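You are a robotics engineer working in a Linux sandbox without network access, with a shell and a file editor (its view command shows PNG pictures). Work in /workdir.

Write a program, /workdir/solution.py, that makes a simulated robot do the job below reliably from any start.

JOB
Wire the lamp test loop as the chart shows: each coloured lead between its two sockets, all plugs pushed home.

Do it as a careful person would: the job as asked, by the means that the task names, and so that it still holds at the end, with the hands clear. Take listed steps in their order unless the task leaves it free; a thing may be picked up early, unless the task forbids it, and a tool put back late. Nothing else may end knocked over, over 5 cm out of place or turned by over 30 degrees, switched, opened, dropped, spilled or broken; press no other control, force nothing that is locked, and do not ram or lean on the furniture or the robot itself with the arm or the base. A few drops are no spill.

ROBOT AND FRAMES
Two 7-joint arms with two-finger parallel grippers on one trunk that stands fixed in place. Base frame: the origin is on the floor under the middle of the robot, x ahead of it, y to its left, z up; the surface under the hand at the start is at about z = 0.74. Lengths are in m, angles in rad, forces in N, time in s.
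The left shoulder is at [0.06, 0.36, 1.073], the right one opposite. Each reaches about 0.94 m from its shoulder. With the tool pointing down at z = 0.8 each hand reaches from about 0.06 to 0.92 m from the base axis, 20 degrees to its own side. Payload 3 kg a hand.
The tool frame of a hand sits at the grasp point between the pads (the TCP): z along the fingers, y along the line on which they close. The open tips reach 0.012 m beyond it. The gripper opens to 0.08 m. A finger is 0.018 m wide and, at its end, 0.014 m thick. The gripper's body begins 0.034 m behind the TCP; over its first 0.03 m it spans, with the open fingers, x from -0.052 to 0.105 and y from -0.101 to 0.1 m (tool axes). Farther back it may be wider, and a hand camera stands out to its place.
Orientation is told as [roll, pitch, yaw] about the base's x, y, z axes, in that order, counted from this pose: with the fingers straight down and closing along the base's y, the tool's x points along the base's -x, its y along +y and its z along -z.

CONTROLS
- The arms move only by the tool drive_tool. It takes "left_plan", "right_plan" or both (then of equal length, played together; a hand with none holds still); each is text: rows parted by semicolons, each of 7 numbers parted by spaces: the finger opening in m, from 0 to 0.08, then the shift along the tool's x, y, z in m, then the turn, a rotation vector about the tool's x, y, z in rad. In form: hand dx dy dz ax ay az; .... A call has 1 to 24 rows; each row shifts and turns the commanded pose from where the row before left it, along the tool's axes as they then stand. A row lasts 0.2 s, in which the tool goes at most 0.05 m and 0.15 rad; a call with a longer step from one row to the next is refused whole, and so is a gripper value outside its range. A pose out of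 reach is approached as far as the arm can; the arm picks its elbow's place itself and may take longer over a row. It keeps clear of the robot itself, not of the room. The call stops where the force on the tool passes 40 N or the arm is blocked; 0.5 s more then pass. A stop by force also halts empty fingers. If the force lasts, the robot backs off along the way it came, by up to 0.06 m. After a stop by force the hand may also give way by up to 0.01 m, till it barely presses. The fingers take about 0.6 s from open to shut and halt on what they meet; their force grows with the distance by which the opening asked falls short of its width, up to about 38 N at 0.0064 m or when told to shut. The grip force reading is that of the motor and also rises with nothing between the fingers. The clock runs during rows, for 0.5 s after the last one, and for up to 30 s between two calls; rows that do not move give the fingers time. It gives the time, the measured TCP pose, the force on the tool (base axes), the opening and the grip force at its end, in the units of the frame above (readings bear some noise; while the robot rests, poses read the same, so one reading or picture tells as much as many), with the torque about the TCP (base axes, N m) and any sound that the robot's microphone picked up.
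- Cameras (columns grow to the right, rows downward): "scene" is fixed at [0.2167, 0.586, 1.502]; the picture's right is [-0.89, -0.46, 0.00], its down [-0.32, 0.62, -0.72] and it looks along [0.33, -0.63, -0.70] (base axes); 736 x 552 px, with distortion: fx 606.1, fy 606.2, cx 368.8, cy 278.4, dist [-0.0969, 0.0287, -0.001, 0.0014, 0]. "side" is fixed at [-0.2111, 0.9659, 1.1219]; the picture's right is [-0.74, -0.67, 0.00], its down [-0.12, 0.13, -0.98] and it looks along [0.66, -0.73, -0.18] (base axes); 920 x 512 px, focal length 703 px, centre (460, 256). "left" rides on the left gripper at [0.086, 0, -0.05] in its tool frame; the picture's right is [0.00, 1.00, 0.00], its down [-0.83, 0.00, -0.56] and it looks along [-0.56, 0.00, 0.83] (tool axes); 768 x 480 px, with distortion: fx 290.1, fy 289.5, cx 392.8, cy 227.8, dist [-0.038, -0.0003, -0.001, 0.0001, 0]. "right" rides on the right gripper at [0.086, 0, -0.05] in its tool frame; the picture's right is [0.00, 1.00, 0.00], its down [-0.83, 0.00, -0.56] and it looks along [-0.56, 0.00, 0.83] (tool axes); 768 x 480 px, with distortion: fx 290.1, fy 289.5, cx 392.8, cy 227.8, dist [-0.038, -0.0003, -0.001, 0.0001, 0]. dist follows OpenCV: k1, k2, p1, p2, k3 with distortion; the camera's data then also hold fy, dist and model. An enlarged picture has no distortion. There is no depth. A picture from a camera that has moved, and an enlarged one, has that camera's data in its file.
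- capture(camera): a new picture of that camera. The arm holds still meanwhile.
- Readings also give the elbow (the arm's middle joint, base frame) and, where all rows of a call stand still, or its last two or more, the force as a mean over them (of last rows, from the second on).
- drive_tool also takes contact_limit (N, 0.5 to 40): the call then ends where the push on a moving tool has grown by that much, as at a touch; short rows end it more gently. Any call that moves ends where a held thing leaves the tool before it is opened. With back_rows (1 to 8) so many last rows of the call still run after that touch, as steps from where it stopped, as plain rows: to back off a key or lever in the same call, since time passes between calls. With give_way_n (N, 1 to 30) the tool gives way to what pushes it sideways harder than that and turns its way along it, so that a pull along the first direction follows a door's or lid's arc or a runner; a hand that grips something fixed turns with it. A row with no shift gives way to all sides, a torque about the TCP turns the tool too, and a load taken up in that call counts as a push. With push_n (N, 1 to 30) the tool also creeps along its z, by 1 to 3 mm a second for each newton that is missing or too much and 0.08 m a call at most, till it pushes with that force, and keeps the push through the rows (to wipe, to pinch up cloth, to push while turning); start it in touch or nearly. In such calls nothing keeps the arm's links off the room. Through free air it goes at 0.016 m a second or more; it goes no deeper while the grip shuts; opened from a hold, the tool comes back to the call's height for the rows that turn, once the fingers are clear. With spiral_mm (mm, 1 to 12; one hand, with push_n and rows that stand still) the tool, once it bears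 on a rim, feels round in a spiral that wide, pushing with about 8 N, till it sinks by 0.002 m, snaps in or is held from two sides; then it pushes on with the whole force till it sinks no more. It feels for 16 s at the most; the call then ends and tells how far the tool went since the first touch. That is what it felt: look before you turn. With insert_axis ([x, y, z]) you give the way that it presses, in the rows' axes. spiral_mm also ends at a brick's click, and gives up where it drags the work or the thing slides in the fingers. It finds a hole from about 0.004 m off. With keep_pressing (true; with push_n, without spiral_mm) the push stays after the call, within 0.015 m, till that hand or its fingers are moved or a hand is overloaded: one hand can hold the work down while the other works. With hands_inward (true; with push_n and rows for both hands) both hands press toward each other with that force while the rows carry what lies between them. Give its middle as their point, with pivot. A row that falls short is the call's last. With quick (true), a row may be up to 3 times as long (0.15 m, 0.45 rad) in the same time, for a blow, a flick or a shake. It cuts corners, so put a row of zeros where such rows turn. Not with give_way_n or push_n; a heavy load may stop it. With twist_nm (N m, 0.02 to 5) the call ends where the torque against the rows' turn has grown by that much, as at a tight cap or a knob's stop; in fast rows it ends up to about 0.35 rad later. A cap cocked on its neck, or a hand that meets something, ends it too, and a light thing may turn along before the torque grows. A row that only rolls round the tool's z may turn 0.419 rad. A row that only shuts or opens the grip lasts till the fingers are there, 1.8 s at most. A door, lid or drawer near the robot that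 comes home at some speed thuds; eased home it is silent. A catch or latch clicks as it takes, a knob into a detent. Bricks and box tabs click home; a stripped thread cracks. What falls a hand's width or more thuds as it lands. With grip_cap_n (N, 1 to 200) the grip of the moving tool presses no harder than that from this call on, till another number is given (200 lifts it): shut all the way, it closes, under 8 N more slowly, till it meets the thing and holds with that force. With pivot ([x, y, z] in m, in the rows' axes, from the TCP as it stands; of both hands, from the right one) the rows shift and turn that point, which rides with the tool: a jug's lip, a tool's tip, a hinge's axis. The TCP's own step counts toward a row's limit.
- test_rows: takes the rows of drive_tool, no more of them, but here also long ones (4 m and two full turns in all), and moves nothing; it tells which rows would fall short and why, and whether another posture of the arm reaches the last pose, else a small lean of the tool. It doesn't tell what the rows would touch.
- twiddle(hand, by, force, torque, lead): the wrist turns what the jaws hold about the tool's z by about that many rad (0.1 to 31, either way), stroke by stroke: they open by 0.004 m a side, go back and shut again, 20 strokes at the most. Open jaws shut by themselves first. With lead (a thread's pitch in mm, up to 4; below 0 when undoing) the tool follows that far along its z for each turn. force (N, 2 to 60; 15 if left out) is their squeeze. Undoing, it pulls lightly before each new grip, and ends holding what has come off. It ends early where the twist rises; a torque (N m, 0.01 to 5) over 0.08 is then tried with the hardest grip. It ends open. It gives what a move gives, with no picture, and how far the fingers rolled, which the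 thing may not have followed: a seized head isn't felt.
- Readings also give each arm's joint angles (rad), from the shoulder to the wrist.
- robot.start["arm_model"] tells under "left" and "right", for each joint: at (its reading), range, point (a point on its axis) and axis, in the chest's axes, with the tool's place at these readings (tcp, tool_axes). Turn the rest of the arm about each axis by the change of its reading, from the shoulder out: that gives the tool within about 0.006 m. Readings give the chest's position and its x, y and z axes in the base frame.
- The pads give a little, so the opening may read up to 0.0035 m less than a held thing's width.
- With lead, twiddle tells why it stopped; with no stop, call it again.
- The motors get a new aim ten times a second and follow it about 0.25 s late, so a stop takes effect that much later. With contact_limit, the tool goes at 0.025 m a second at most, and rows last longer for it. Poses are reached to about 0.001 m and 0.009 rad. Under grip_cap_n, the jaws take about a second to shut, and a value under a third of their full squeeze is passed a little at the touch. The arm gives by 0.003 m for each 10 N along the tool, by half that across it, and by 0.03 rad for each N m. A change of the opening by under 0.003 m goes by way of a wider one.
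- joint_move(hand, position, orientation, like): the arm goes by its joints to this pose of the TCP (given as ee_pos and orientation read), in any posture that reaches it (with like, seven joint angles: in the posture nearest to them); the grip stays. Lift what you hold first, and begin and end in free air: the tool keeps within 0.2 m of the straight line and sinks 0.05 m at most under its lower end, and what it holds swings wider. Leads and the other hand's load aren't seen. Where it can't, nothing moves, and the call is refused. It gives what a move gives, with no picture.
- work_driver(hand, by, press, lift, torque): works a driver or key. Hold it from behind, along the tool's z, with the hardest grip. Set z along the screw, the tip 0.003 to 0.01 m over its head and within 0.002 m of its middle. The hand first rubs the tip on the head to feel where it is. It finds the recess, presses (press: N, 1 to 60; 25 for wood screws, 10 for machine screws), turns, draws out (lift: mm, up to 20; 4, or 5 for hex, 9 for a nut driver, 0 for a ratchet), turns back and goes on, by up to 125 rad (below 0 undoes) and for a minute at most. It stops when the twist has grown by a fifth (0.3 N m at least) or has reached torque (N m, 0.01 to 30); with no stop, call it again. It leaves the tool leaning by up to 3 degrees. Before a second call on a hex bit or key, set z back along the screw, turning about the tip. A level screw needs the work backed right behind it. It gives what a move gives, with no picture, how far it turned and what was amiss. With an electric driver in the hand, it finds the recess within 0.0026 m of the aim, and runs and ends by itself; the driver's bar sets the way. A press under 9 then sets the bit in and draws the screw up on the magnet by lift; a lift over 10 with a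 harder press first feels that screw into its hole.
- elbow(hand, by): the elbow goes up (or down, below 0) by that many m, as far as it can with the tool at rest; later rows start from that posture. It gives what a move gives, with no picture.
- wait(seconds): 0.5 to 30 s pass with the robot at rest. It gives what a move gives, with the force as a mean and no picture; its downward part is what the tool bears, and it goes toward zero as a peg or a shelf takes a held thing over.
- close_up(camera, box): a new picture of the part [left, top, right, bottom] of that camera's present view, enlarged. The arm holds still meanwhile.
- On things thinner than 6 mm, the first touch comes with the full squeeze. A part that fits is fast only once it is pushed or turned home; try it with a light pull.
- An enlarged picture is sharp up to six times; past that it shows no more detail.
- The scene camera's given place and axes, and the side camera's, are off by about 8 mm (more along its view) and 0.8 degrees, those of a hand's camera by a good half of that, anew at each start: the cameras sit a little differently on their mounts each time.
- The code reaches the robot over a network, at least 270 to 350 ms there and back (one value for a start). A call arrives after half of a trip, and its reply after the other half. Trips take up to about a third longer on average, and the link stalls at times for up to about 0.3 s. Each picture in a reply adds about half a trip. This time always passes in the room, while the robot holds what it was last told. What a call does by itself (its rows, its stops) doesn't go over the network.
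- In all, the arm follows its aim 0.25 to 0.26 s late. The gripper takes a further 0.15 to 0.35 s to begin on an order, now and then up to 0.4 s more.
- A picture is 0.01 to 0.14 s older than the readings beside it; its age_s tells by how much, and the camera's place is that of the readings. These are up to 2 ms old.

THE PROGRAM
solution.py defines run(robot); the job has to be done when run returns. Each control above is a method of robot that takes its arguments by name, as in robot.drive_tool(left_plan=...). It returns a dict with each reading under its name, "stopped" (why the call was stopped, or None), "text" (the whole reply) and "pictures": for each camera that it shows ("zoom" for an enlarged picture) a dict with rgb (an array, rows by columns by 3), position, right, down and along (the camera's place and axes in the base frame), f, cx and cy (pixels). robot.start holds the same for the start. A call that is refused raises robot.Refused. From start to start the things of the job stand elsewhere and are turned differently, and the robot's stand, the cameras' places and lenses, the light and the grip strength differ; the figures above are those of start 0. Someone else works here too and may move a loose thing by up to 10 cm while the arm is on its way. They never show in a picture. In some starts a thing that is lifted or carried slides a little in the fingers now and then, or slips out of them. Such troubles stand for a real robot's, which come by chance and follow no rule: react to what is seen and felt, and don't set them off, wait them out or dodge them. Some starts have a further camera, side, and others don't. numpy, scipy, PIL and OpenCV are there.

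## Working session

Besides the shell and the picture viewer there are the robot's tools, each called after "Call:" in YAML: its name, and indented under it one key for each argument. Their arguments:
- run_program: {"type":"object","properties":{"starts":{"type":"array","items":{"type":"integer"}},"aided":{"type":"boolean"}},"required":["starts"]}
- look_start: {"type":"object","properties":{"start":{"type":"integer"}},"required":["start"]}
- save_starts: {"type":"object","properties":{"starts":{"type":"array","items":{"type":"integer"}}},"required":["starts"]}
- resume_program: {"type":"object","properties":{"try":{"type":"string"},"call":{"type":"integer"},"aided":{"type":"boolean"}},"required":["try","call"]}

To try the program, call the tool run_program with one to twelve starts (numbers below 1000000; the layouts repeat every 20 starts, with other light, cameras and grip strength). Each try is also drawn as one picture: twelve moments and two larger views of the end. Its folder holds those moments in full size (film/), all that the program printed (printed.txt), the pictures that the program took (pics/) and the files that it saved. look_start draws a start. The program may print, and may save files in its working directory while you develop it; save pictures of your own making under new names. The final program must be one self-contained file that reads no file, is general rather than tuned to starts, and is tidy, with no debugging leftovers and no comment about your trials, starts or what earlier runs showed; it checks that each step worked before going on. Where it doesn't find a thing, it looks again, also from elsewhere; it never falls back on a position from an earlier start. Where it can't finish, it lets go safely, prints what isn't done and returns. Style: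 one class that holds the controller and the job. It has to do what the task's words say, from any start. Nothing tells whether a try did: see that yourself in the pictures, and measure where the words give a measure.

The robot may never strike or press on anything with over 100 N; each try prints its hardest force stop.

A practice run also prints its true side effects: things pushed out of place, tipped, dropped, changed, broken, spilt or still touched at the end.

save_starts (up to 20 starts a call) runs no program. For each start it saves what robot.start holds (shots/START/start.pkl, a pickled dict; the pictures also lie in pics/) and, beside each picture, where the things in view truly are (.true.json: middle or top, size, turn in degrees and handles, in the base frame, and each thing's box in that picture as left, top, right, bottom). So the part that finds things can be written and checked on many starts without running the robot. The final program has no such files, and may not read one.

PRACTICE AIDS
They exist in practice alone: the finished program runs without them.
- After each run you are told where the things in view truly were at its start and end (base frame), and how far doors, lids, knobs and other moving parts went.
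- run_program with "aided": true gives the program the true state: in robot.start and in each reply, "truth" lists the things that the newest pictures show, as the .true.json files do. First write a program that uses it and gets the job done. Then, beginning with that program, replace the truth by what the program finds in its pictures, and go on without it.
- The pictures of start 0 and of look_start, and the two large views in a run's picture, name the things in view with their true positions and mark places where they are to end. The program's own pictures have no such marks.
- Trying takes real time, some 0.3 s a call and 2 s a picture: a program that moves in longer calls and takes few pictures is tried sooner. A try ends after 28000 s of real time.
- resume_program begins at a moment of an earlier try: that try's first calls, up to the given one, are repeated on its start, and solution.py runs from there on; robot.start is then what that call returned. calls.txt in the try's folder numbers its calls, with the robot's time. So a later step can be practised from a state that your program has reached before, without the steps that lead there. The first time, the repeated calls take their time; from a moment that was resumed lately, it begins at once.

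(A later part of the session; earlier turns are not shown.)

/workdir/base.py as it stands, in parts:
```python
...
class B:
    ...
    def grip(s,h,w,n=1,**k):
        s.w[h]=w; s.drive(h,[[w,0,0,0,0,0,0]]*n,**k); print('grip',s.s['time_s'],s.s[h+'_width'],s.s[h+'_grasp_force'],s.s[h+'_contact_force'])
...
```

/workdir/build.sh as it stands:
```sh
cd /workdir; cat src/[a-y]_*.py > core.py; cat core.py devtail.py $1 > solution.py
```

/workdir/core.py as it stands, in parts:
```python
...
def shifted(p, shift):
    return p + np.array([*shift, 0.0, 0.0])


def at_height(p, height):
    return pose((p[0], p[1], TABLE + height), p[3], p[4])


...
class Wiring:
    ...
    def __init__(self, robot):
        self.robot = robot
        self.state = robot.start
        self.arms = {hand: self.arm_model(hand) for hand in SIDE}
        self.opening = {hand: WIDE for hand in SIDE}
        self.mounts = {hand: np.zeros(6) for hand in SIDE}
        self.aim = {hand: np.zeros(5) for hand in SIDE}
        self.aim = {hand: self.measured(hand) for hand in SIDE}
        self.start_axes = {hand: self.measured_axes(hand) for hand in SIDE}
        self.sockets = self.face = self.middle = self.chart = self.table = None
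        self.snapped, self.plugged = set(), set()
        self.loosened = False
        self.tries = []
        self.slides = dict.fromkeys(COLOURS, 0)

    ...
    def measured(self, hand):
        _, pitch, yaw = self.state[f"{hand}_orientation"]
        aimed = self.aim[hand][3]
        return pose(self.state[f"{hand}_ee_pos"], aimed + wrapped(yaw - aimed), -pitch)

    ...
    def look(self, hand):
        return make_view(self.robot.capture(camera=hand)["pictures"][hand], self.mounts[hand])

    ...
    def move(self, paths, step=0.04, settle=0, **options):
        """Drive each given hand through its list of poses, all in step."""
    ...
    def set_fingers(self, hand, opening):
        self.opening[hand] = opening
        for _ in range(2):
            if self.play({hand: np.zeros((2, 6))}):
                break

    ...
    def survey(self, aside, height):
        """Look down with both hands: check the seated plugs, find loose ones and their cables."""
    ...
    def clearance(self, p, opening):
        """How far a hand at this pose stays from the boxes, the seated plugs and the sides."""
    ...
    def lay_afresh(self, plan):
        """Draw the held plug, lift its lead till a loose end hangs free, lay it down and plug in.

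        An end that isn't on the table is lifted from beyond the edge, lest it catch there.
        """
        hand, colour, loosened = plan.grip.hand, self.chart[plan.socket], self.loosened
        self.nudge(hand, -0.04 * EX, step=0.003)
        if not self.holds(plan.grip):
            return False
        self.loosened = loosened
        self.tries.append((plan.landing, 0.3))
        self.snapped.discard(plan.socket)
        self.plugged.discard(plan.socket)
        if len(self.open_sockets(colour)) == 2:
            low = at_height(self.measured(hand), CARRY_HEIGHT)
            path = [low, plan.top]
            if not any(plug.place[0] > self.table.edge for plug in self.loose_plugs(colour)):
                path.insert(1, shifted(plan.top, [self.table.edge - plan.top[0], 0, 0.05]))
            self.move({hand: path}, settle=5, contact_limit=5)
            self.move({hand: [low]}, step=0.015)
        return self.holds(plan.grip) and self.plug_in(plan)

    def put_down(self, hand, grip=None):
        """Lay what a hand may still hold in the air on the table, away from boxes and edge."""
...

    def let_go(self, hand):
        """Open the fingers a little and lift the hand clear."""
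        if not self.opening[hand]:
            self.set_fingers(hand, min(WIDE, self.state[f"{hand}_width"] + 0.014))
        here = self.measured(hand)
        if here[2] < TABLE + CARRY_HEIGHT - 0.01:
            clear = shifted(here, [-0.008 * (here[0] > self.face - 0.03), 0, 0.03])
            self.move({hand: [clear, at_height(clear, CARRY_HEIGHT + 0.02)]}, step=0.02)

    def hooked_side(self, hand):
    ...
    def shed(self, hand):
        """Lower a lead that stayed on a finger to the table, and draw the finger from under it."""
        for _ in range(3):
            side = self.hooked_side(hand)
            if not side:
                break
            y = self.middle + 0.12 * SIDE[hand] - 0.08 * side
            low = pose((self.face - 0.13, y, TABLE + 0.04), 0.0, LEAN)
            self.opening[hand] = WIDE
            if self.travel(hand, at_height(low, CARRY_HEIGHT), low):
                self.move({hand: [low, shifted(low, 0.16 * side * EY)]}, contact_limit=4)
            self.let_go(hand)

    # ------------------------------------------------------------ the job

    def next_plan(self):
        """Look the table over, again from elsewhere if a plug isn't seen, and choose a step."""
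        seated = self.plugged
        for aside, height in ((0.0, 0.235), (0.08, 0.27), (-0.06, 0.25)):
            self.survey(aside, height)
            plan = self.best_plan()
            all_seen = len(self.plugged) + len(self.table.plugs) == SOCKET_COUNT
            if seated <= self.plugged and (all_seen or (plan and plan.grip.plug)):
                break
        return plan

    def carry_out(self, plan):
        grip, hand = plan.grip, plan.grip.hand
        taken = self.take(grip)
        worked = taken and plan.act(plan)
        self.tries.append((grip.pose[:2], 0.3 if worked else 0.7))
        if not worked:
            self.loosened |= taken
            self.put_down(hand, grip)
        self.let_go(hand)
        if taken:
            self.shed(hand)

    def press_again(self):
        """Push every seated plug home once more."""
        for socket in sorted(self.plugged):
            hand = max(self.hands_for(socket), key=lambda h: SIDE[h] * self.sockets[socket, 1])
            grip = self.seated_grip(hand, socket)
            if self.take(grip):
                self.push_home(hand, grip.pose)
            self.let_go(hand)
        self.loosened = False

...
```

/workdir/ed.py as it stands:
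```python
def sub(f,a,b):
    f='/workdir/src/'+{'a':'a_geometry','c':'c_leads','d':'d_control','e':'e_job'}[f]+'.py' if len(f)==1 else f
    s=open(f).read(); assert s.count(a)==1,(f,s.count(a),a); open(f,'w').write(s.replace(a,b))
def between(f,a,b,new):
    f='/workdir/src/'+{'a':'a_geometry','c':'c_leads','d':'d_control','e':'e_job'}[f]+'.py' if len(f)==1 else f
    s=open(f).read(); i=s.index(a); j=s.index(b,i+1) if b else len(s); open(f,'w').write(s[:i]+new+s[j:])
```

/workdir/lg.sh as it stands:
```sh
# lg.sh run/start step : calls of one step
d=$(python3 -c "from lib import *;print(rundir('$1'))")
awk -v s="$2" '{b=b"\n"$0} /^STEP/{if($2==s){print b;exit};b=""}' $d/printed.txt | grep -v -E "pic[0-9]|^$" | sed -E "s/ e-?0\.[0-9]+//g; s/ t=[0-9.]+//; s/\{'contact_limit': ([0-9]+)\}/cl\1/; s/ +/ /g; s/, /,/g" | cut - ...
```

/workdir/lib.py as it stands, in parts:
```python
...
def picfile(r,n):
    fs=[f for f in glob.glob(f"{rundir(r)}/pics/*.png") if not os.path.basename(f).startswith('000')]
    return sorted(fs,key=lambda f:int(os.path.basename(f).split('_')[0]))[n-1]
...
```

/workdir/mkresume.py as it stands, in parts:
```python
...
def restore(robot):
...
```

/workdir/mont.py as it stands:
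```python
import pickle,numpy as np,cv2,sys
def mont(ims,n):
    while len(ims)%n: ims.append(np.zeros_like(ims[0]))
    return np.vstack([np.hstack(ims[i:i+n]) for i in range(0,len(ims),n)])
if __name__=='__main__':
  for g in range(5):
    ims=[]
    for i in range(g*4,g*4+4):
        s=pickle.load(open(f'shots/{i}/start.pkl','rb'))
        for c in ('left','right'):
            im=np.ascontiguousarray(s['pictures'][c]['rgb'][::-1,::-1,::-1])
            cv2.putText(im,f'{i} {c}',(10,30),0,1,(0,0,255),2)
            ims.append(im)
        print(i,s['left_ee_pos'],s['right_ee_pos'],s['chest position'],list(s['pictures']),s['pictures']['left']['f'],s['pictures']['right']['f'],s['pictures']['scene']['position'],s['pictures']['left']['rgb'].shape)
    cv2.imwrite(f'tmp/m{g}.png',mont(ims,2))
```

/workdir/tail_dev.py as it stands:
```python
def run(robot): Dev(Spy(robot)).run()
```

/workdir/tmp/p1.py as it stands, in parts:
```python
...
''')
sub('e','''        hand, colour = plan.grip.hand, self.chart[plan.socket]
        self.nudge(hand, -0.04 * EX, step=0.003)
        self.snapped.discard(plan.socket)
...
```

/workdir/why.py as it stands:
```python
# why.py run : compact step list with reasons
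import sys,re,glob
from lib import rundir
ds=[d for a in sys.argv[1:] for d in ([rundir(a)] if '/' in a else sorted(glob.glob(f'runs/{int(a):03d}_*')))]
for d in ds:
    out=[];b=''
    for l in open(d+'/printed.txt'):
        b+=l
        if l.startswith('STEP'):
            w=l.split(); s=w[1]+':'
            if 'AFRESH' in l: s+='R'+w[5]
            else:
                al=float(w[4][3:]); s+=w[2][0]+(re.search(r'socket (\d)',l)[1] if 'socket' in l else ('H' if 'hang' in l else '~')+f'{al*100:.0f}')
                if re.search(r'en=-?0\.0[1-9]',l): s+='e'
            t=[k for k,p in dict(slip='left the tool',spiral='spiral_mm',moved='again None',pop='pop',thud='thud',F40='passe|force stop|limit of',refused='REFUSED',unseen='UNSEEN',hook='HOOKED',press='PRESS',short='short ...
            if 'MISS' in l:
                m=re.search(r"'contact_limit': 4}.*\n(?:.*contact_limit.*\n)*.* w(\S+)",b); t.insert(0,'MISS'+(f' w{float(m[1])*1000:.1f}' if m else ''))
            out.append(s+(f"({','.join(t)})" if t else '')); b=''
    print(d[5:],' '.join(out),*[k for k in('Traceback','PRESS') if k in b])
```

View /workdir/tmp/m.png

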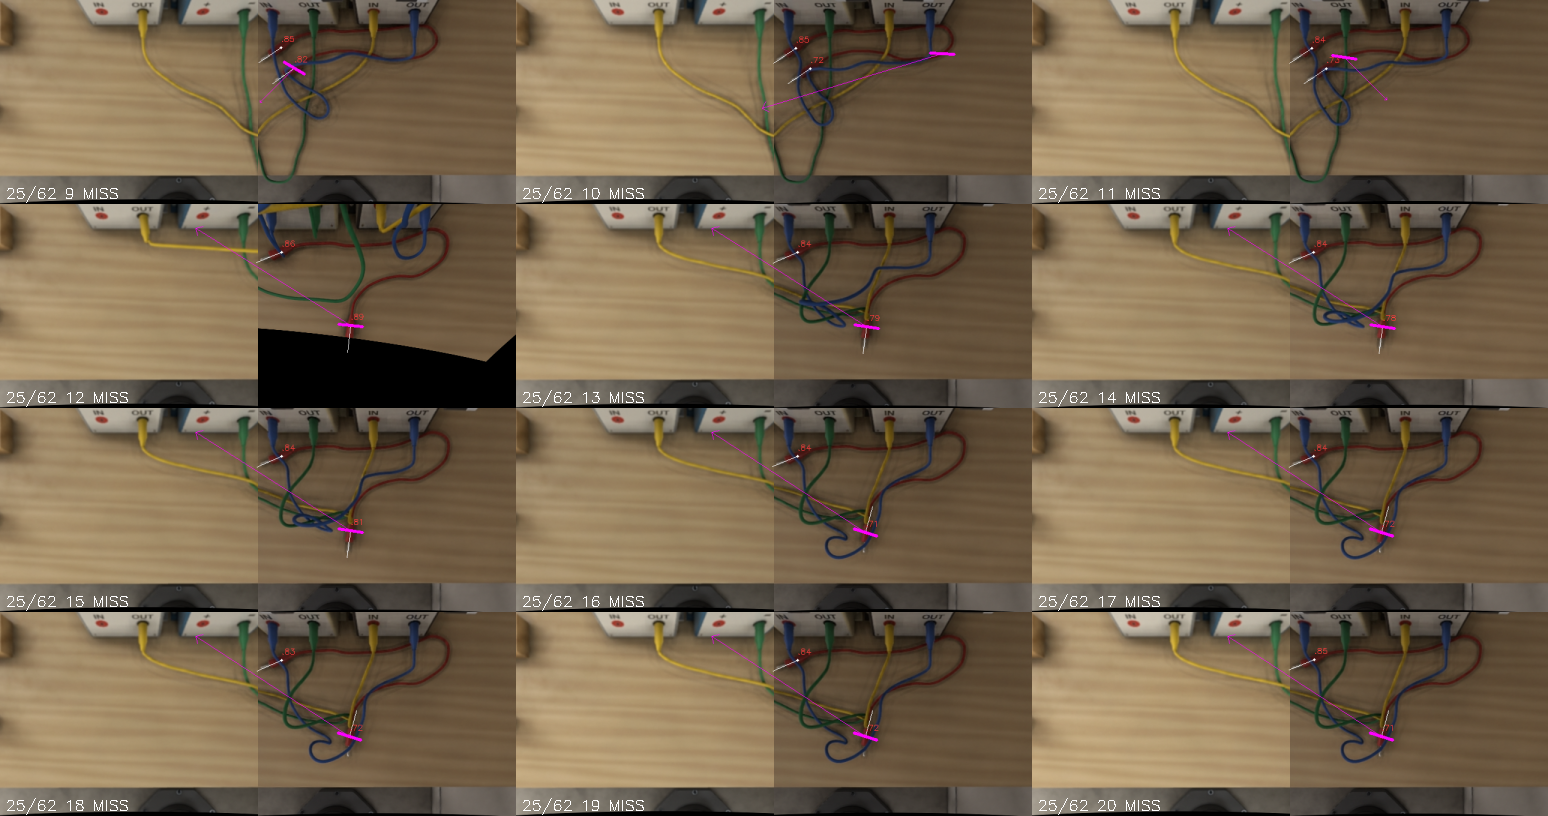

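```bash
cd /workdir && for s in 9 10 11 12 13; do bash lg.sh 25/62 $s 24; echo; done
```

```text
 #221 joint r [0.6501,-0.1996,0.9745] o[ 0 21 0] F[0.4,0.3,-0.7] w0.0255 
 #222 joint l [0.6497,0.1799,0.9745] o[ 0 21 0] F[-0.1,0.1,-0.6] w0.0155 
 #225 joint l [0.3897,0.3598,1.0596] o[0 0 0] F[-0.3,-0.2,0.1] w0.0155 
 #226 joint r [0.661,-0.0692,0.87] o[ 0 -15 -30] F[0.2,0.2,-0.2] w0.0255 
 again [0. 0.]
 #228 drive r [0.6617,-0.069,0.7726] o[ 1 -15 -30] F[-0.1,0.3,3.8] w0.0309 cl8 
 #229 drive r [0.662,-0.0684,0.7666] o[ 1 -15 -30] F[0.2,1.2,3.4] w0.0309 cl4 STOP r4: touch 
 #230 drive r [0.6623,-0.0684,0.7679] o[ 0 -15 -30] F[2.1,3.1,3.3] w0.0036 
 #231 drive r [0.6628,-0.0676,0.7693] o[ 0 -15 -30] F[-1.7,-0.2,-0.7] w0.0175 
 #232 drive r [0.6618,-0.0697,0.8859] o[ 0 -15 -30] F[-0.6,0.0,0.6] w0.0175 
STEP 9 red r al=0.000 at [ 0.661 -0.07 ] yaw=-30 sk=24 en=0.00 slide l=15 c=8.80/6.08 -> [ 0.605 -0.013] yaw=-50 MISS

 #233 joint r [0.649,-0.1993,0.9754] o[ 0 21 0] F[-0.4,0.7,0.3] w0.0175 
 #234 joint l [0.649,0.1802,0.9754] o[ 0 21 0] F[0.2,0.3,0.2] w0.0155 
 #237 joint l [0.3898,0.3599,1.0601] o[0 0 0] F[0.5,0.2,-0.4] w0.0155 
 #238 joint r [0.6853,-0.2902,0.8704] o[ 0 -15 -4] F[0.1,0.1,0.4] w0.0175 
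 again [-0.9 -0.5]
 #240 drive r [0.6853,-0.2905,0.7907] o[ 0 -15 -3] F[-1.0,-0.1,4.3] w0.0541 cl8 STOP r8: touch 
 #241 drive r [0.6857,-0.2907,0.8898] o[ 0 -15 -3] F[-0.4,-0.5,0.6] w0.0541 
STEP 10 red r al=0.230 at [ 0.685 -0.29 ] yaw=-3 sk=56 en=0.00 hang_and_lay l=15 c=7.33/4.84 -> [0.594 0.01 ] yaw=170 MISS

 #242 joint r [0.6498,-0.1991,0.9751] o[ 0 21 0] F[-0.3,0.6,-0.4] w0.0541 
 #243 joint l [0.6491,0.1799,0.9748] o[ 0 21 0] F[1.2,-0.5,0.3] w0.0155 
 #246 joint l [0.39,0.3601,1.06] o[0 0 0] F[0.6,0.5,-0.5] w0.0155 
 #247 joint r [0.6797,-0.0997,0.8697] o[ 0 -15 -9] F[-0.1,-0.1,0.8] w0.0541 
 again [0. 0.]
 #249 drive r [0.6783,-0.0989,0.7707] o[ 0 -15 -8] F[-0.2,-0.3,0.0] w0.0541 cl8 
 #250 drive r [0.6794,-0.1004,0.7584] o[ 0 -15 -8] F[-2.6,-0.9,3.7] w0.054 cl4 STOP r7: touch 
 #251 drive r [0.6797,-0.1001,0.7582] o[ 0 -15 -8] F[1.2,-0.1,0.7] w0.0016 
 #252 drive r [0.6088,-0.1708,0.7675] o[ 0 -15 -12] F[1.9,0.7,0.1] w0.0015 cl4 STOP r8: touch 
 #253 drive r [0.609,-0.171,0.7672] o[ 0 -15 -12] F[0.3,0.3,0.0] w0.0155 
 #254 drive r [0.6126,-0.1715,0.8804] o[ 0 -15 -12] F[19.8,5.2,-21.2] w0.0154 
HOOKED
 #256 drive r [0.6137,-0.1537,0.88] o[ 3 -16 -10] F[14.4,11.9,-12.6] w0.0781 cl12 STOP r1: touch 
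STEP 11 red r al=0.035 at [ 0.679 -0.1 ] yaw=-9 sk=56 en=0.00 slide l=15 c=7.96/5.22 -> [ 0.608 -0.17 ] yaw=-39 MISS

 #258 joint r [0.6451,-0.162,0.895] o[-2 -4 -7] F[6.0,18.7,-11.4] w0.0745 stopped: the force on the tool passed its limit at 56 N 
 #259 joint l [0.6503,0.1802,0.975] o[ 0 21 0] F[0.3,0.4,-0.3] w0.0155 
 #262 joint l [0.3905,0.3601,1.0596] o[0 0 0] F[-0.2,-0.2,-0.5] w0.0155 
 #263 joint r [0.587,-0.1852,0.862] o[ 4 -13 167] F[14.7,-11.0,-10.4] w0.0748 stopped: the force on the tool passed its limit at 46 N 
STEP 12 red r al=0.000 at [ 0.572 -0.164] yaw=174 sk=0 en=0.00 plug_in l=15 c=0.20/0.04 -> socket 2 MISS

 #264 joint r [0.649,-0.1994,0.9752] o[ 0 21 0] F[0.1,-0.2,0.6] w0.0727 
 #265 joint l [0.6494,0.1801,0.9752] o[ 0 21 0] F[0.0,0.7,-0.5] w0.0155 
 #268 joint l [0.3897,0.3599,1.0599] o[0 0 0] F[0.0,0.4,0.1] w0.0155 
 #269 joint r [0.5706,-0.1628,0.8702] o[ 0 -15 172] F[-1.0,0.0,0.3] w0.0727 
 again None
STEP 13 red r al=0.000 at [ 0.57 -0.164] yaw=172 sk=0 en=0.00 plug_in l=15 c=0.90/0.74 -> socket 2 MISS
```

```bash
cd /workdir; grep -n -E "#25[3-9] |#26[0-7] " runs/025_start62/printed.txt | cut -c1-120; ls runs/025_start62/pics | sed -n '70,100p' | tr '\n' ' '; cat mkresume.py; cat lib.py | head -40
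```

```text
280:  #253 drive t=735.4 r [0.609, -0.171, 0.7672] o[  0 -15 -12] F[0.3, 0.3, 0.0] w0.0155 e-0.2524   
281:  #254 drive t=737.8 r [0.6126, -0.1715, 0.8804] o[  0 -15 -12] F[19.8, 5.2, -21.2] w0.0154 e-0.2888   
282:  #255 pic64 right
284:  #256 drive t=740.1 r [0.6137, -0.1537, 0.88] o[  3 -16 -10] F[14.4, 11.9, -12.6] w0.0781 e-0.2895 {'contact_limit'
285:  #257 pic65 right
287:  #258 joint t=742.6 r [0.6451, -0.162, 0.895] o[-2 -4 -7] F[6.0, 18.7, -11.4] w0.0745 e-0.2897  stopped: the force 
288:  #259 joint t=745.8 l [0.6503, 0.1802, 0.975] o[ 0 21  0] F[0.3, 0.4, -0.3] w0.0155 e0.3009   
289:  #260 pic66 left
290:  #261 pic67 right
291:  #262 joint t=750.8 l [0.3905, 0.3601, 1.0596] o[0 0 0] F[-0.2, -0.2, -0.5] w0.0155 e0.3659   
292:  #263 joint t=756.6 r [0.587, -0.1852, 0.862] o[  4 -13 167] F[14.7, -11.0, -10.4] w0.0748 e-0.3007  stopped: the f
294:  #264 joint t=761.6 r [0.649, -0.1994, 0.9752] o[ 0 21  0] F[0.1, -0.2, 0.6] w0.0727 e-0.3038   
295:  #265 joint t=764.7 l [0.6494, 0.1801, 0.9752] o[ 0 21  0] F[0.0, 0.7, -0.5] w0.0155 e0.3027   
296:  #266 pic68 left
297:  #267 pic69 right
129_zoom.png 145_right.json 145_right.png 148_left.json 148_left.png 149_right.json 149_right.png 153_zoom.json 153_zoom.png 166_left.json 166_left.png 169_left.json 169_left.png 170_right.json 170_right.png 174_zoom.json 174_zoom.png 186_right.json 186_right.png 192_right.json 192_right.png 197_right.json 197_right.png 204_left.json 204_left.png 205_right.json 205_right.png 208_zoom.json 208_zoom.png 225_right.json 225_right.png # mkresume.py run/start step tail.py
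import sys,base64,subprocess
from lib import *
r=sys.argv[1]; D=pickle.load(open(rundir(r)+'/log.pkl','rb')); st=D['steps'][int(sys.argv[2])]
k=int(r.split('/')[1])
s=D.get('start') or pickle.load(open(f'shots/{k}/start.pkl','rb'))
for p in s['pictures'].values(): p['rgb']=None
blob=base64.b64encode(pickle.dumps(dict(start=s,sockets=D['sockets'],mounts=D['mounts'],plugged=st['plugged']))).decode()
open('tmp/rt.py','w').write(f'''
def restore(robot):
    import base64
    B=pickle.loads(base64.b64decode("{blob}"))
    for p in B['start']['pictures'].values(): p['rgb']=np.zeros((480,768,3))
    robot=Spy(robot); robot.start=B['start']; w=Wiring(robot); w.state=robot.wait(seconds=.5)
    w.sockets,w.mounts,w.plugged=B['sockets'],B['mounts'],B['plugged']; w.face=w.sockets[:,0].min(); w.middle=w.sockets[:,1].mean()
    w.snapped=set(w.plugged); w.chart=['red','yellow','red','green','blue','green','yellow','blue']
    w.opening={{h:min(.08,w.state[h+'_width']) for h in SIDE}}
    return robot,w
'''+open(sys.argv[3]).read())
subprocess.run(['bash','build.sh','tmp/rt.py']); print('resume at call',st['call']-2)
import json,glob,cv2,numpy as np,os
from mont import mont
def loadpic(f):
    p=json.load(open(f[:-4]+'.json')); p['rgb']=cv2.imread(f)[...,::-1].copy(); return p
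import pickle
def rundir(r):
    r=str(r)
    if os.path.isdir(f'runs/{r}'): return f'runs/{r}'
    a,b=r.split('/'); return f'runs/{int(a):03d}_start{b}'
def heavy(v,r):
    if 'rgb' not in v.picture:
        f=picfile(r,v.picture['n']); v.picture['rgb']=cv2.imread(f)[...,::-1].copy()
    return v
def old_surveys():
    out={}
    for d in sorted(glob.glob('runs/008_*')):
        D=pickle.load(open(d+'/log.pkl','rb'))
        for v in D['survey'].values(): heavy(v,d[5:])
        out[d[5:]]=(D['sockets'],list(D['survey'].values()))
    for r in ('007_start10','007_start16'):
        D=pickle.load(open(f'runs/{r}/log.pkl','rb')); out[r]=(D['sockets'],D['survey'])
    return out
def picfile(r,n):
    fs=[f for f in glob.glob(f"{rundir(r)}/pics/*.png") if not os.path.basename(f).startswith('000')]
    return sorted(fs,key=lambda f:int(os.path.basename(f).split('_')[0]))[n-1]
BGR=dict(red=(60,60,255),yellow=(0,255,255),green=(60,255,60),blue=(255,160,60))
def topview(V,face,yc,dx=.03,h=350,wd=900):
    import core
    X,Y=np.meshgrid(face+dx-np.arange(h)*.001,yc+wd/2000-np.arange(wd)*.001,indexing='ij')
    P=np.stack([X,Y,np.full_like(X,.746)],-1)
    m=[core.sample(v,P) for v in V]
    im=np.where((Y>yc)[...,None],m[0],m[-1]).astype(np.uint8)[...,::-1].copy()
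    px=lambda p:(int(round((yc+wd/2000-p[1])*1000)),int(round((face+dx-p[0])*1000)))
    return im,px
def drawplug(im,px,p):
    import core
    cv2.line(im,px(p.place),px(p.place+.045*core.heading(p.yaw)),(255,255,255),1); cv2.circle(im,px(p.place),2,(255,255,255),-1)
    cv2.putText(im,f'{p.score:.2f}'[1:],px(p.place+[.01,0]),0,.45,BGR[p.colour],1)
    for q in getattr(p,'cable',[])[::2]: cv2.circle(im,px(q),1,(255,255,255),-1)
```

```bash
cd /workdir && python3 -c "
from lib import *
ims=[cv2.imread(picfile('25/62',n)) for n in (63,64,65,67)]
ims=[cv2.resize(i,(768,480)) for i in ims]
cv2.imwrite('tmp/m.png',mont(ims,2))"; sed -n '250,258p' runs/025_start62/calls.txt | cut -c1-120
```

```text
250 725.8 s drive_tool
251 727.9 s drive_tool
252 733.7 s drive_tool
253 735.4 s drive_tool
254 737.8 s drive_tool
255 738.2 s capture
256 740.1 s drive_tool
257 740.6 s capture
258 742.6 s joint_move
```

View /workdir/tmp/m.png

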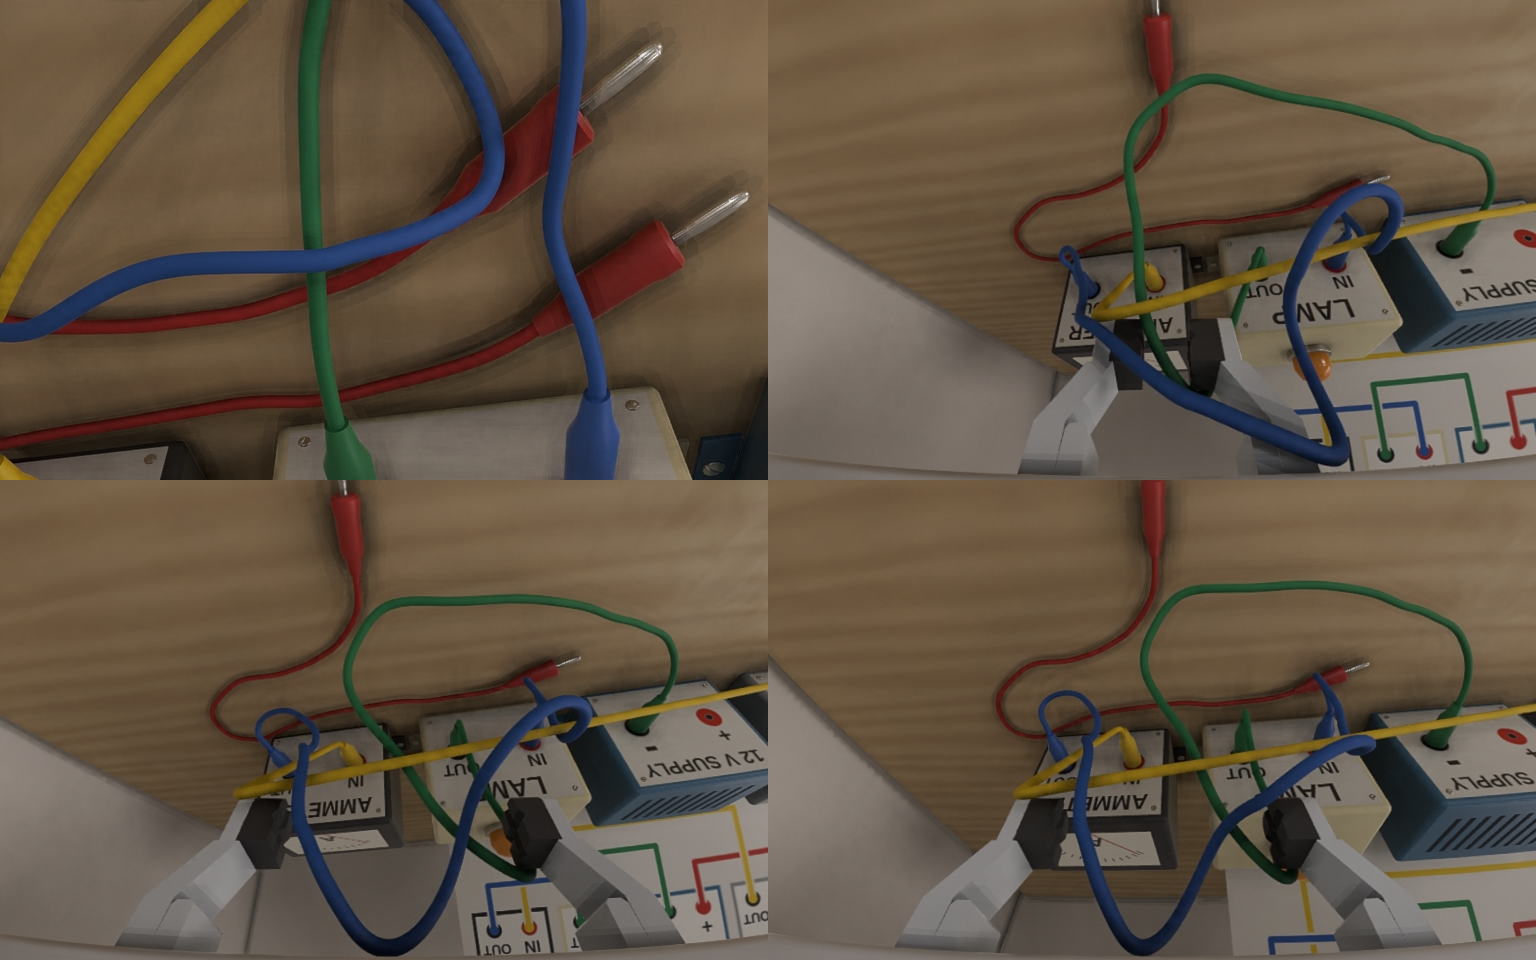

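```bash
cd /workdir && cat > tail_x.py <<'E'
def run(robot):
    robot,w=restore(robot); h='right'; w.aim[h]=w.measured(h)
    top=w.measured(h); F=np.array(w.state[h+'_contact_force']); print('F',F)
    w.look(h)
    d=F/np.linalg.norm(F)
    slack=shifted(top,0.06*d)
    def test(name):
        print(name); w.look(h)
        ok=w.move({h:[top]},contact_limit=8,settle=2); print('FREE?',ok)
        if not ok: w.move({h:[slack]},step=.02)
        return ok
    w.move({h:[slack]},step=.02,settle=3)
    if test('slack'): return
    w.set_fingers(h,.08)
    if test('open'): return
    s2=shifted(top,[0.05*d[0]/np.hypot(*d[:2]),0.05*d[1]/np.hypot(*d[:2]),-.02])
    w.move({h:[s2,s2+[0,0,0,1.6,0],s2]},step=.02)
    if test('twirl'): return
    w.move({h:[s2,s2+[0,0,0,3.1,0],s2]},step=.02)
    if test('twirl2'): return
E
python3 mkresume.py 25/62 11 tail_x.py
```

```text
resume at call 243
```

Call:
resume_program:
  try: "025_start62"
  call: 254

```text
start 62: the program ran to its end; ended at 746 s after 5 calls; force stops 0; side effects: tl green lead is still touched; picture: runs/026_start62/film.png
truly, at the start (base frame, m): red test lead middle [0.705, -0.195, 0.743]; red banana plug middle [0.652, -0.062, 0.746], turned 135.0 degrees; red banana plug middle [0.689, -0.038, 0.746], turned 95.0 degrees; yellow test lead middle [0.477, 0.313, 0.724]; yellow banana plug middle [0.514, 0.164, 0.746], turned -153.0 degrees; yellow banana plug middle [0.552, 0.185, 0.746], turned -150.0 degrees; blue test lead middle [0.701, 0.219, 0.743]; blue banana plug middle [0.665, 0.067, 0.746], turned 85.0 degrees; blue banana plug middle [0.709, 0.063, 0.746], turned 74.0 degrees; green test lead middle [0.562, -0.228, 0.743]; green banana plug middle [0.559,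 -0.072, 0.746], turned 85.0 degrees; green banana plug middle [0.603, -0.077, 0.746], turned 59.0 degrees; brown bulb holder middle [0.59, 0.445, 0.765], turned 90.0 degrees; opal round bulb middle [0.73, 0.434, 0.783], turned 90.0 degrees; amber round bulb middle [0.73, 0.506, 0.783], turned 90.0 degrees; black bulb holder middle [0.59, 0.515, 0.765], turned 90.0 degrees
truly, at the end (base frame, m): red test lead middle [0.687, -0.222, 0.743]; red banana plug middle [0.56, -0.162, 0.746], turned 100.0 degrees; red banana plug middle [0.691, -0.039, 0.746], turned 46.0 degrees; yellow test lead middle [0.622, -0.033, 0.769]; yellow banana plug middle [0.726, 0.182, 0.782], turned -89.0 degrees; yellow banana plug middle [0.725, -0.202, 0.782], turned -90.0 degrees; blue test lead middle [0.618, -0.138, 0.792]; blue banana plug middle [0.726, -0.262, 0.782], turned -91.0 degrees; blue banana plug middle [0.726, -0.054, 0.782], turned 90.0 degrees; green test lead middle [0.627, -0.101, 0.804]; green banana plug middle [0.726, 0.034, 0.782], turned -49.0 degrees; green banana plug middle [0.725, -0.114, 0.783], turned -178.0 degrees; brown bulb holder middle [0.59, 0.445, 0.765], turned 90.0 degrees; black bulb holder middle [0.59, 0.515, 0.765], turned 90.0 degrees; wiring chart middle [0.955, 0.082, 0.873], turned -90.0 degrees; cream bulb holder middle [0.59, 0.585, 0.765], turned 90.0 degrees
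  #1 wait t=739.2   
F [ 18.    3.9 -19.7]
  #2 pic1 right
  #3 drive t=742.1 r [0.6477, -0.1628, 0.8456] o[  0 -15 -12] F[0.4, 0.7, 0.4] w0.0157 e-0.2711   
slack
  #4 pic2 right
  #5 drive t=746.0 r [0.6142, -0.1716, 0.8801] o[  0 -15 -12] F[1.5, 1.2, -3.6] w0.0158 e-0.2842 {'contact_limit': 8}  
FREE? True
```

```bash
cd /workdir && for d in runs/023_* runs/025_*; do if grep -q PRESS $d/printed.txt; then echo $d $(awk '/PRESS/{f=1} f' $d/printed.txt | grep -o -E "heard[^']*" | sort | uniq -c | tr '\n' ' ') pushes $(awk '/PRESS/{f=1} f' $d/printed.txt | grep -c "'contact_limit': 20"); fi; done; python3 why.py 25/65; awk '/PRESS/{f=1} f' runs/025_start62/printed.txt | sed -E "s/ e-?0\.[0-9]+//g; s/ +/ /g" | cut -c1-150 | sed -n 1,20p
```

```text
runs/023_start73 pushes 8
runs/025_start62 pushes 8
runs/025_start63 pushes 8
runs/025_start74 pushes 8
025_start65 0:g5(spiral) 1:g3 2:y1 3:y6 4:r~5 5:r2(spiral) 6:R2(pop) 7:r0 8:b~0(hook) 9:b7(spiral) 10:b~4 11:b4
PRESS
 #410 joint t=1138.0 r [0.3905, -0.3597, 1.0604] o[0 0 0] F[-0.4, -0.2, 0.0] w0.0159 
 #411 joint t=1140.5 l [0.7159, 0.242, 0.8708] o[ 0 -15 0] F[-0.5, -1.2, -0.2] w0.0256 
 #412 drive t=1144.4 l [0.716, 0.2424, 0.8057] o[ 0 -15 0] F[-0.3, 0.4, 0.2] w0.0256 {'contact_limit': 8} 
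 #413 drive t=1146.5 l [0.7152, 0.2419, 0.7909] o[ 0 -15 0] F[-0.9, -0.5, -0.3] w0.0256 {'contact_limit': 4} 
 #414 drive t=1148.0 l [0.7152, 0.2418, 0.7899] o[ 0 -15 0] F[-0.5, -0.6, 0.3] w0.0115 
 #415 drive t=1150.3 l [0.7153, 0.2418, 0.7901] o[ 0 -15 0] F[-1.6, -0.6, 0.1] w0.0115 {'contact_limit': 20} STOP r7: touch 
 #416 drive t=1151.8 l [0.7152, 0.2418, 0.7901] o[ 0 -15 0] F[-0.5, -0.5, 0.4] w0.0257 
 #417 drive t=1153.9 l [0.7065, 0.2413, 0.8892] o[ 0 -15 0] F[0.1, 0.0, -0.2] w0.0257 
 #418 joint t=1155.2 l [0.716, 0.1826, 0.8698] o[ 0 -15 0] F[-0.1, -0.2, -0.7] w0.0257 
 #419 drive t=1159.0 l [0.7168, 0.1821, 0.8072] o[ 0 -15 0] F[-0.6, 0.4, -0.2] w0.0257 {'contact_limit': 8} 
 #420 drive t=1161.3 l [0.7144, 0.1818, 0.7905] o[ 0 -15 0] F[-0.4, -0.2, 0.4] w0.0257 {'contact_limit': 4} 
 #421 drive t=1163.0 l [0.7143, 0.1819, 0.7906] o[ 0 -15 0] F[-0.8, 0.4, 0.6] w0.0115 
 #422 drive t=1165.7 l [0.7153, 0.1819, 0.7905] o[ 0 -14 0] F[-1.5, 1.0, -0.3] w0.0116 {'contact_limit': 20} STOP r9: touch 
 #423 drive t=1167.4 l [0.7157, 0.181, 0.7896] o[ 0 -15 0] F[-1.0, 0.1, -0.9] w0.0253 
 #424 drive t=1169.5 l [0.7075, 0.1825, 0.891] o[ 0 -15 0] F[0.1, 0.7, 0.0] w0.0253 
 #425 joint t=1170.9 l [0.7167, 0.0942, 0.8704] o[ 0 -15 0] F[0.1, -0.1, -0.8] w0.0253 
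 #426 drive t=1174.8 l [0.7159, 0.0946, 0.8062] o[ 0 -15 0] F[-1.0, 1.1, -0.6] w0.0253 {'contact_limit': 8} 
 #427 drive t=1177.2 l [0.7165, 0.0945, 0.7906] o[ 0 -15 0] F[0.4, 0.3, 0.6] w0.0253 {'contact_limit': 4} 
 #428 drive t=1179.0 l [0.7164, 0.0944, 0.7907] o[ 0 -15 0] F[-0.4, -0.3, -0.1] w0.0116 
```

```bash
cd /workdir && python3 - <<'E'
from ed import *
sub('e','''        hand, colour, loosened = plan.grip.hand, self.chart[plan.socket], self.loosened
''','''        hand, colour = plan.grip.hand, self.chart[plan.socket]
''')
sub('e','''        self.loosened = loosened
''','')
sub('e','''    def let_go(self, hand):
        """Open the fingers a little and lift the hand clear."""
        if not self.opening[hand]:
            self.set_fingers(hand, min(WIDE, self.state[f"{hand}_width"] + 0.014))
        here = self.measured(hand)
        if here[2] < TABLE + CARRY_HEIGHT - 0.01:
            clear = shifted(here, [-0.008 * (here[0] > self.face - 0.03), 0, 0.03])
            self.move({hand: [clear, at_height(clear, CARRY_HEIGHT + 0.02)]}, step=0.02)
''','''    def slacken(self, hand):
        """Give way to a lead that has caught on the hand and holds it down."""
        pull = np.array(self.state[f"{hand}_contact_force"])
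        if pull[2] < -4:
            slack = shifted(self.measured(hand), 0.05 * pull / np.linalg.norm(pull))
            if slack[2] > TABLE + 0.025 and self.clearance(slack, self.opening[hand]) > 0.005:
                self.move({hand: [slack]}, step=0.02, settle=3)

    def let_go(self, hand):
        """Open the fingers a little and lift the hand clear."""
        if not self.opening[hand]:
            self.set_fingers(hand, min(WIDE, self.state[f"{hand}_width"] + 0.014))
        for limit in (PULL_LIMIT, PULL_LIMIT, 3 * PULL_LIMIT):
            self.slacken(hand)
            here = self.measured(hand)
            if here[2] > TABLE + CARRY_HEIGHT - 0.01:
                break
            clear = shifted(here, [-0.008 * (here[0] > self.face - 0.03), 0, 0.03])
            self.move({hand: [clear, at_height(clear, CARRY_HEIGHT + 0.02)]}, step=0.02,
                      contact_limit=limit)
''')
sub('e','''        for aside, height in ((0.0, 0.235), (0.08, 0.27), (-0.06, 0.25)):
''','''        lookouts = [(0.0, 0.235), (0.08, 0.27), (-0.06, 0.25)]
        for aside, height in np.roll(lookouts, -(self.misses // 2), 0):
''')
sub('e','''        if not worked:
            self.loosened |= taken
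            self.put_down(hand, grip)
''','''        self.misses = 0 if worked else self.misses + 1
        self.loosened = True
        if not worked:
            self.put_down(hand, grip)
''')
sub('e','''        """Push every seated plug home once more."""
''','''        """Push every seated plug home once more, as work on the others may have tugged at it."""
        self.loosened = False
''')
sub('e','''            self.let_go(hand)
        self.loosened = False
''','''            self.let_go(hand)
            self.shed(hand)
''')
sub('d','''        self.tries = []
''','''        self.tries, self.misses = [], 0
''')
E
awk 'length>100' src/*.py; grep -n loosened src/*.py
cat > tail_x.py <<'E'
def run(robot):
    robot,w=restore(robot); h='right'; w.aim[h]=w.measured(h); w.aim['left']=w.measured('left')
    w.let_go(h); print('SHED'); w.shed(h); w.look(h); w.survey(0,.235); print(w.plugged)
E
python3 mkresume.py 25/62 11 tail_x.py
```

```text
src/d_control.py:17:        self.loosened = False
src/d_control.py:77:            self.loosened |= self.heard("pop")
src/e_job.py:534:        self.loosened = True
src/e_job.py:543:        self.loosened = False
src/e_job.py:562:            elif self.loosened:
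resume at call 243
```

Call:
resume_program:
  try: "025_start62"
  call: 253

```text
start 62: the program ran to its end; ended at 780 s after 15 calls; force stops 0; side effects: none; picture: runs/027_start62/film.png
truly, at the start (base frame, m): red test lead middle [0.705, -0.195, 0.743]; red banana plug middle [0.652, -0.062, 0.746], turned 135.0 degrees; red banana plug middle [0.689, -0.038, 0.746], turned 95.0 degrees; yellow test lead middle [0.477, 0.313, 0.724]; yellow banana plug middle [0.514, 0.164, 0.746], turned -153.0 degrees; yellow banana plug middle [0.552, 0.185, 0.746], turned -150.0 degrees; blue test lead middle [0.701, 0.219, 0.743]; blue banana plug middle [0.665, 0.067, 0.746], turned 85.0 degrees; blue banana plug middle [0.709, 0.063, 0.746], turned 74.0 degrees; green test lead middle [0.562, -0.228, 0.743]; green banana plug middle [0.559, -0.072, 0.746], turned 85.0 degrees; green banana plug middle [0.603, -0.077, 0.746], turned 59.0 degrees; brown bulb holder middle [0.59, 0.445, 0.765], turned 90.0 degrees; opal round bulb middle [0.73, 0.434, 0.783], turned 90.0 degrees; amber round bulb middle [0.73, 0.506, 0.783], turned 90.0 degrees; black bulb holder middle [0.59, 0.515, 0.765], turned 90.0 degrees
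truly, at the end (base frame, m): red test lead middle [0.681, -0.215, 0.742]; red banana plug middle [0.541, -0.145, 0.747], turned 167.0 degrees; red banana plug middle [0.691, -0.04, 0.746], turned 69.0 degrees; yellow test lead middle [0.619, -0.023, 0.761]; yellow banana plug middle [0.726, 0.182, 0.782], turned -90.0 degrees; yellow banana plug middle [0.726, -0.202, 0.782], turned -90.0 degrees; blue test lead middle [0.631, -0.143, 0.761]; blue banana plug middle [0.726, -0.262, 0.782], turned -90.0 degrees; blue banana plug middle [0.726, -0.054, 0.782], turned 90.0 degrees; green test lead middle [0.623, -0.099, 0.782]; green banana plug middle [0.726, 0.034, 0.782], turned -53.0 degrees; green banana plug middle [0.725, -0.114, 0.782], turned -93.0 degrees; opal round bulb middle [0.73, 0.434, 0.783], turned 90.0 degrees; brown bulb holder middle [0.59, 0.445, 0.765], turned 90.0 degrees; wiring chart middle [0.955, 0.082, 0.873], turned -90.0 degrees; amber round bulb middle [0.73, 0.506, 0.783], turned 90.0 degrees
  #1 wait t=736.9   
  #2 drive t=740.9 r [0.6107, -0.1717, 0.8313] o[  0 -15 -12] F[4.2, 2.4, -2.9] w0.0154 e-0.2744 {'contact_limit': 12} STOP r5: touch 
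  #3 drive t=742.8 r [0.6113, -0.1708, 0.8408] o[  0 -15 -12] F[6.9, 3.1, -5.0] w0.0159 e-0.274 {'contact_limit': 12} STOP r2: touch 
  #4 drive t=745.0 r [0.6476, -0.1549, 0.8156] o[  0 -15 -12] F[0.5, 0.0, -0.6] w0.0158 e-0.2622   
  #5 drive t=748.9 r [0.6466, -0.1538, 0.889] o[  0 -15 -12] F[1.0, 0.5, 0.9] w0.0159 e-0.2791 {'contact_limit': 36}  
SHED
  #6 pic1 right
  #7 drive t=755.0 r [0.6039, -0.0497, 0.8711] o[  0 -15   0] F[0.9, -0.5, 0.2] w0.0797 e-0.25 {'contact_limit': 12}  
  #8 drive t=766.0 r [0.6041, -0.209, 0.7784] o[  0 -15   0] F[-0.3, 0.2, 0.1] w0.0797 e-0.2897 {'contact_limit': 4}  
  #9 drive t=771.3 r [0.6043, -0.2098, 0.8916] o[  0 -15   0] F[0.3, -0.3, 0.2] w0.0797 e-0.3205 {'contact_limit': 12}  
  #10 pic2 right
  #11 pic3 right
  #12 joint t=775.1 r [0.6495, -0.1987, 0.9751] o[ 0 21  0] F[-0.4, -0.4, -0.5] w0.0797 e-0.3062   
  #13 joint t=778.3 l [0.6496, 0.1801, 0.9748] o[ 0 21  0] F[-0.8, 0.3, 0.2] w0.0156 e0.303   
  #14 pic4 left
  #15 pic5 right
{1, 3, 4, 5, 6, 7}
```

```bash
cd /workdir && cp -r src tmp/src_v6 && bash build.sh tail_dev.py && python3 -c "import solution"
```

```text
(no output)
```

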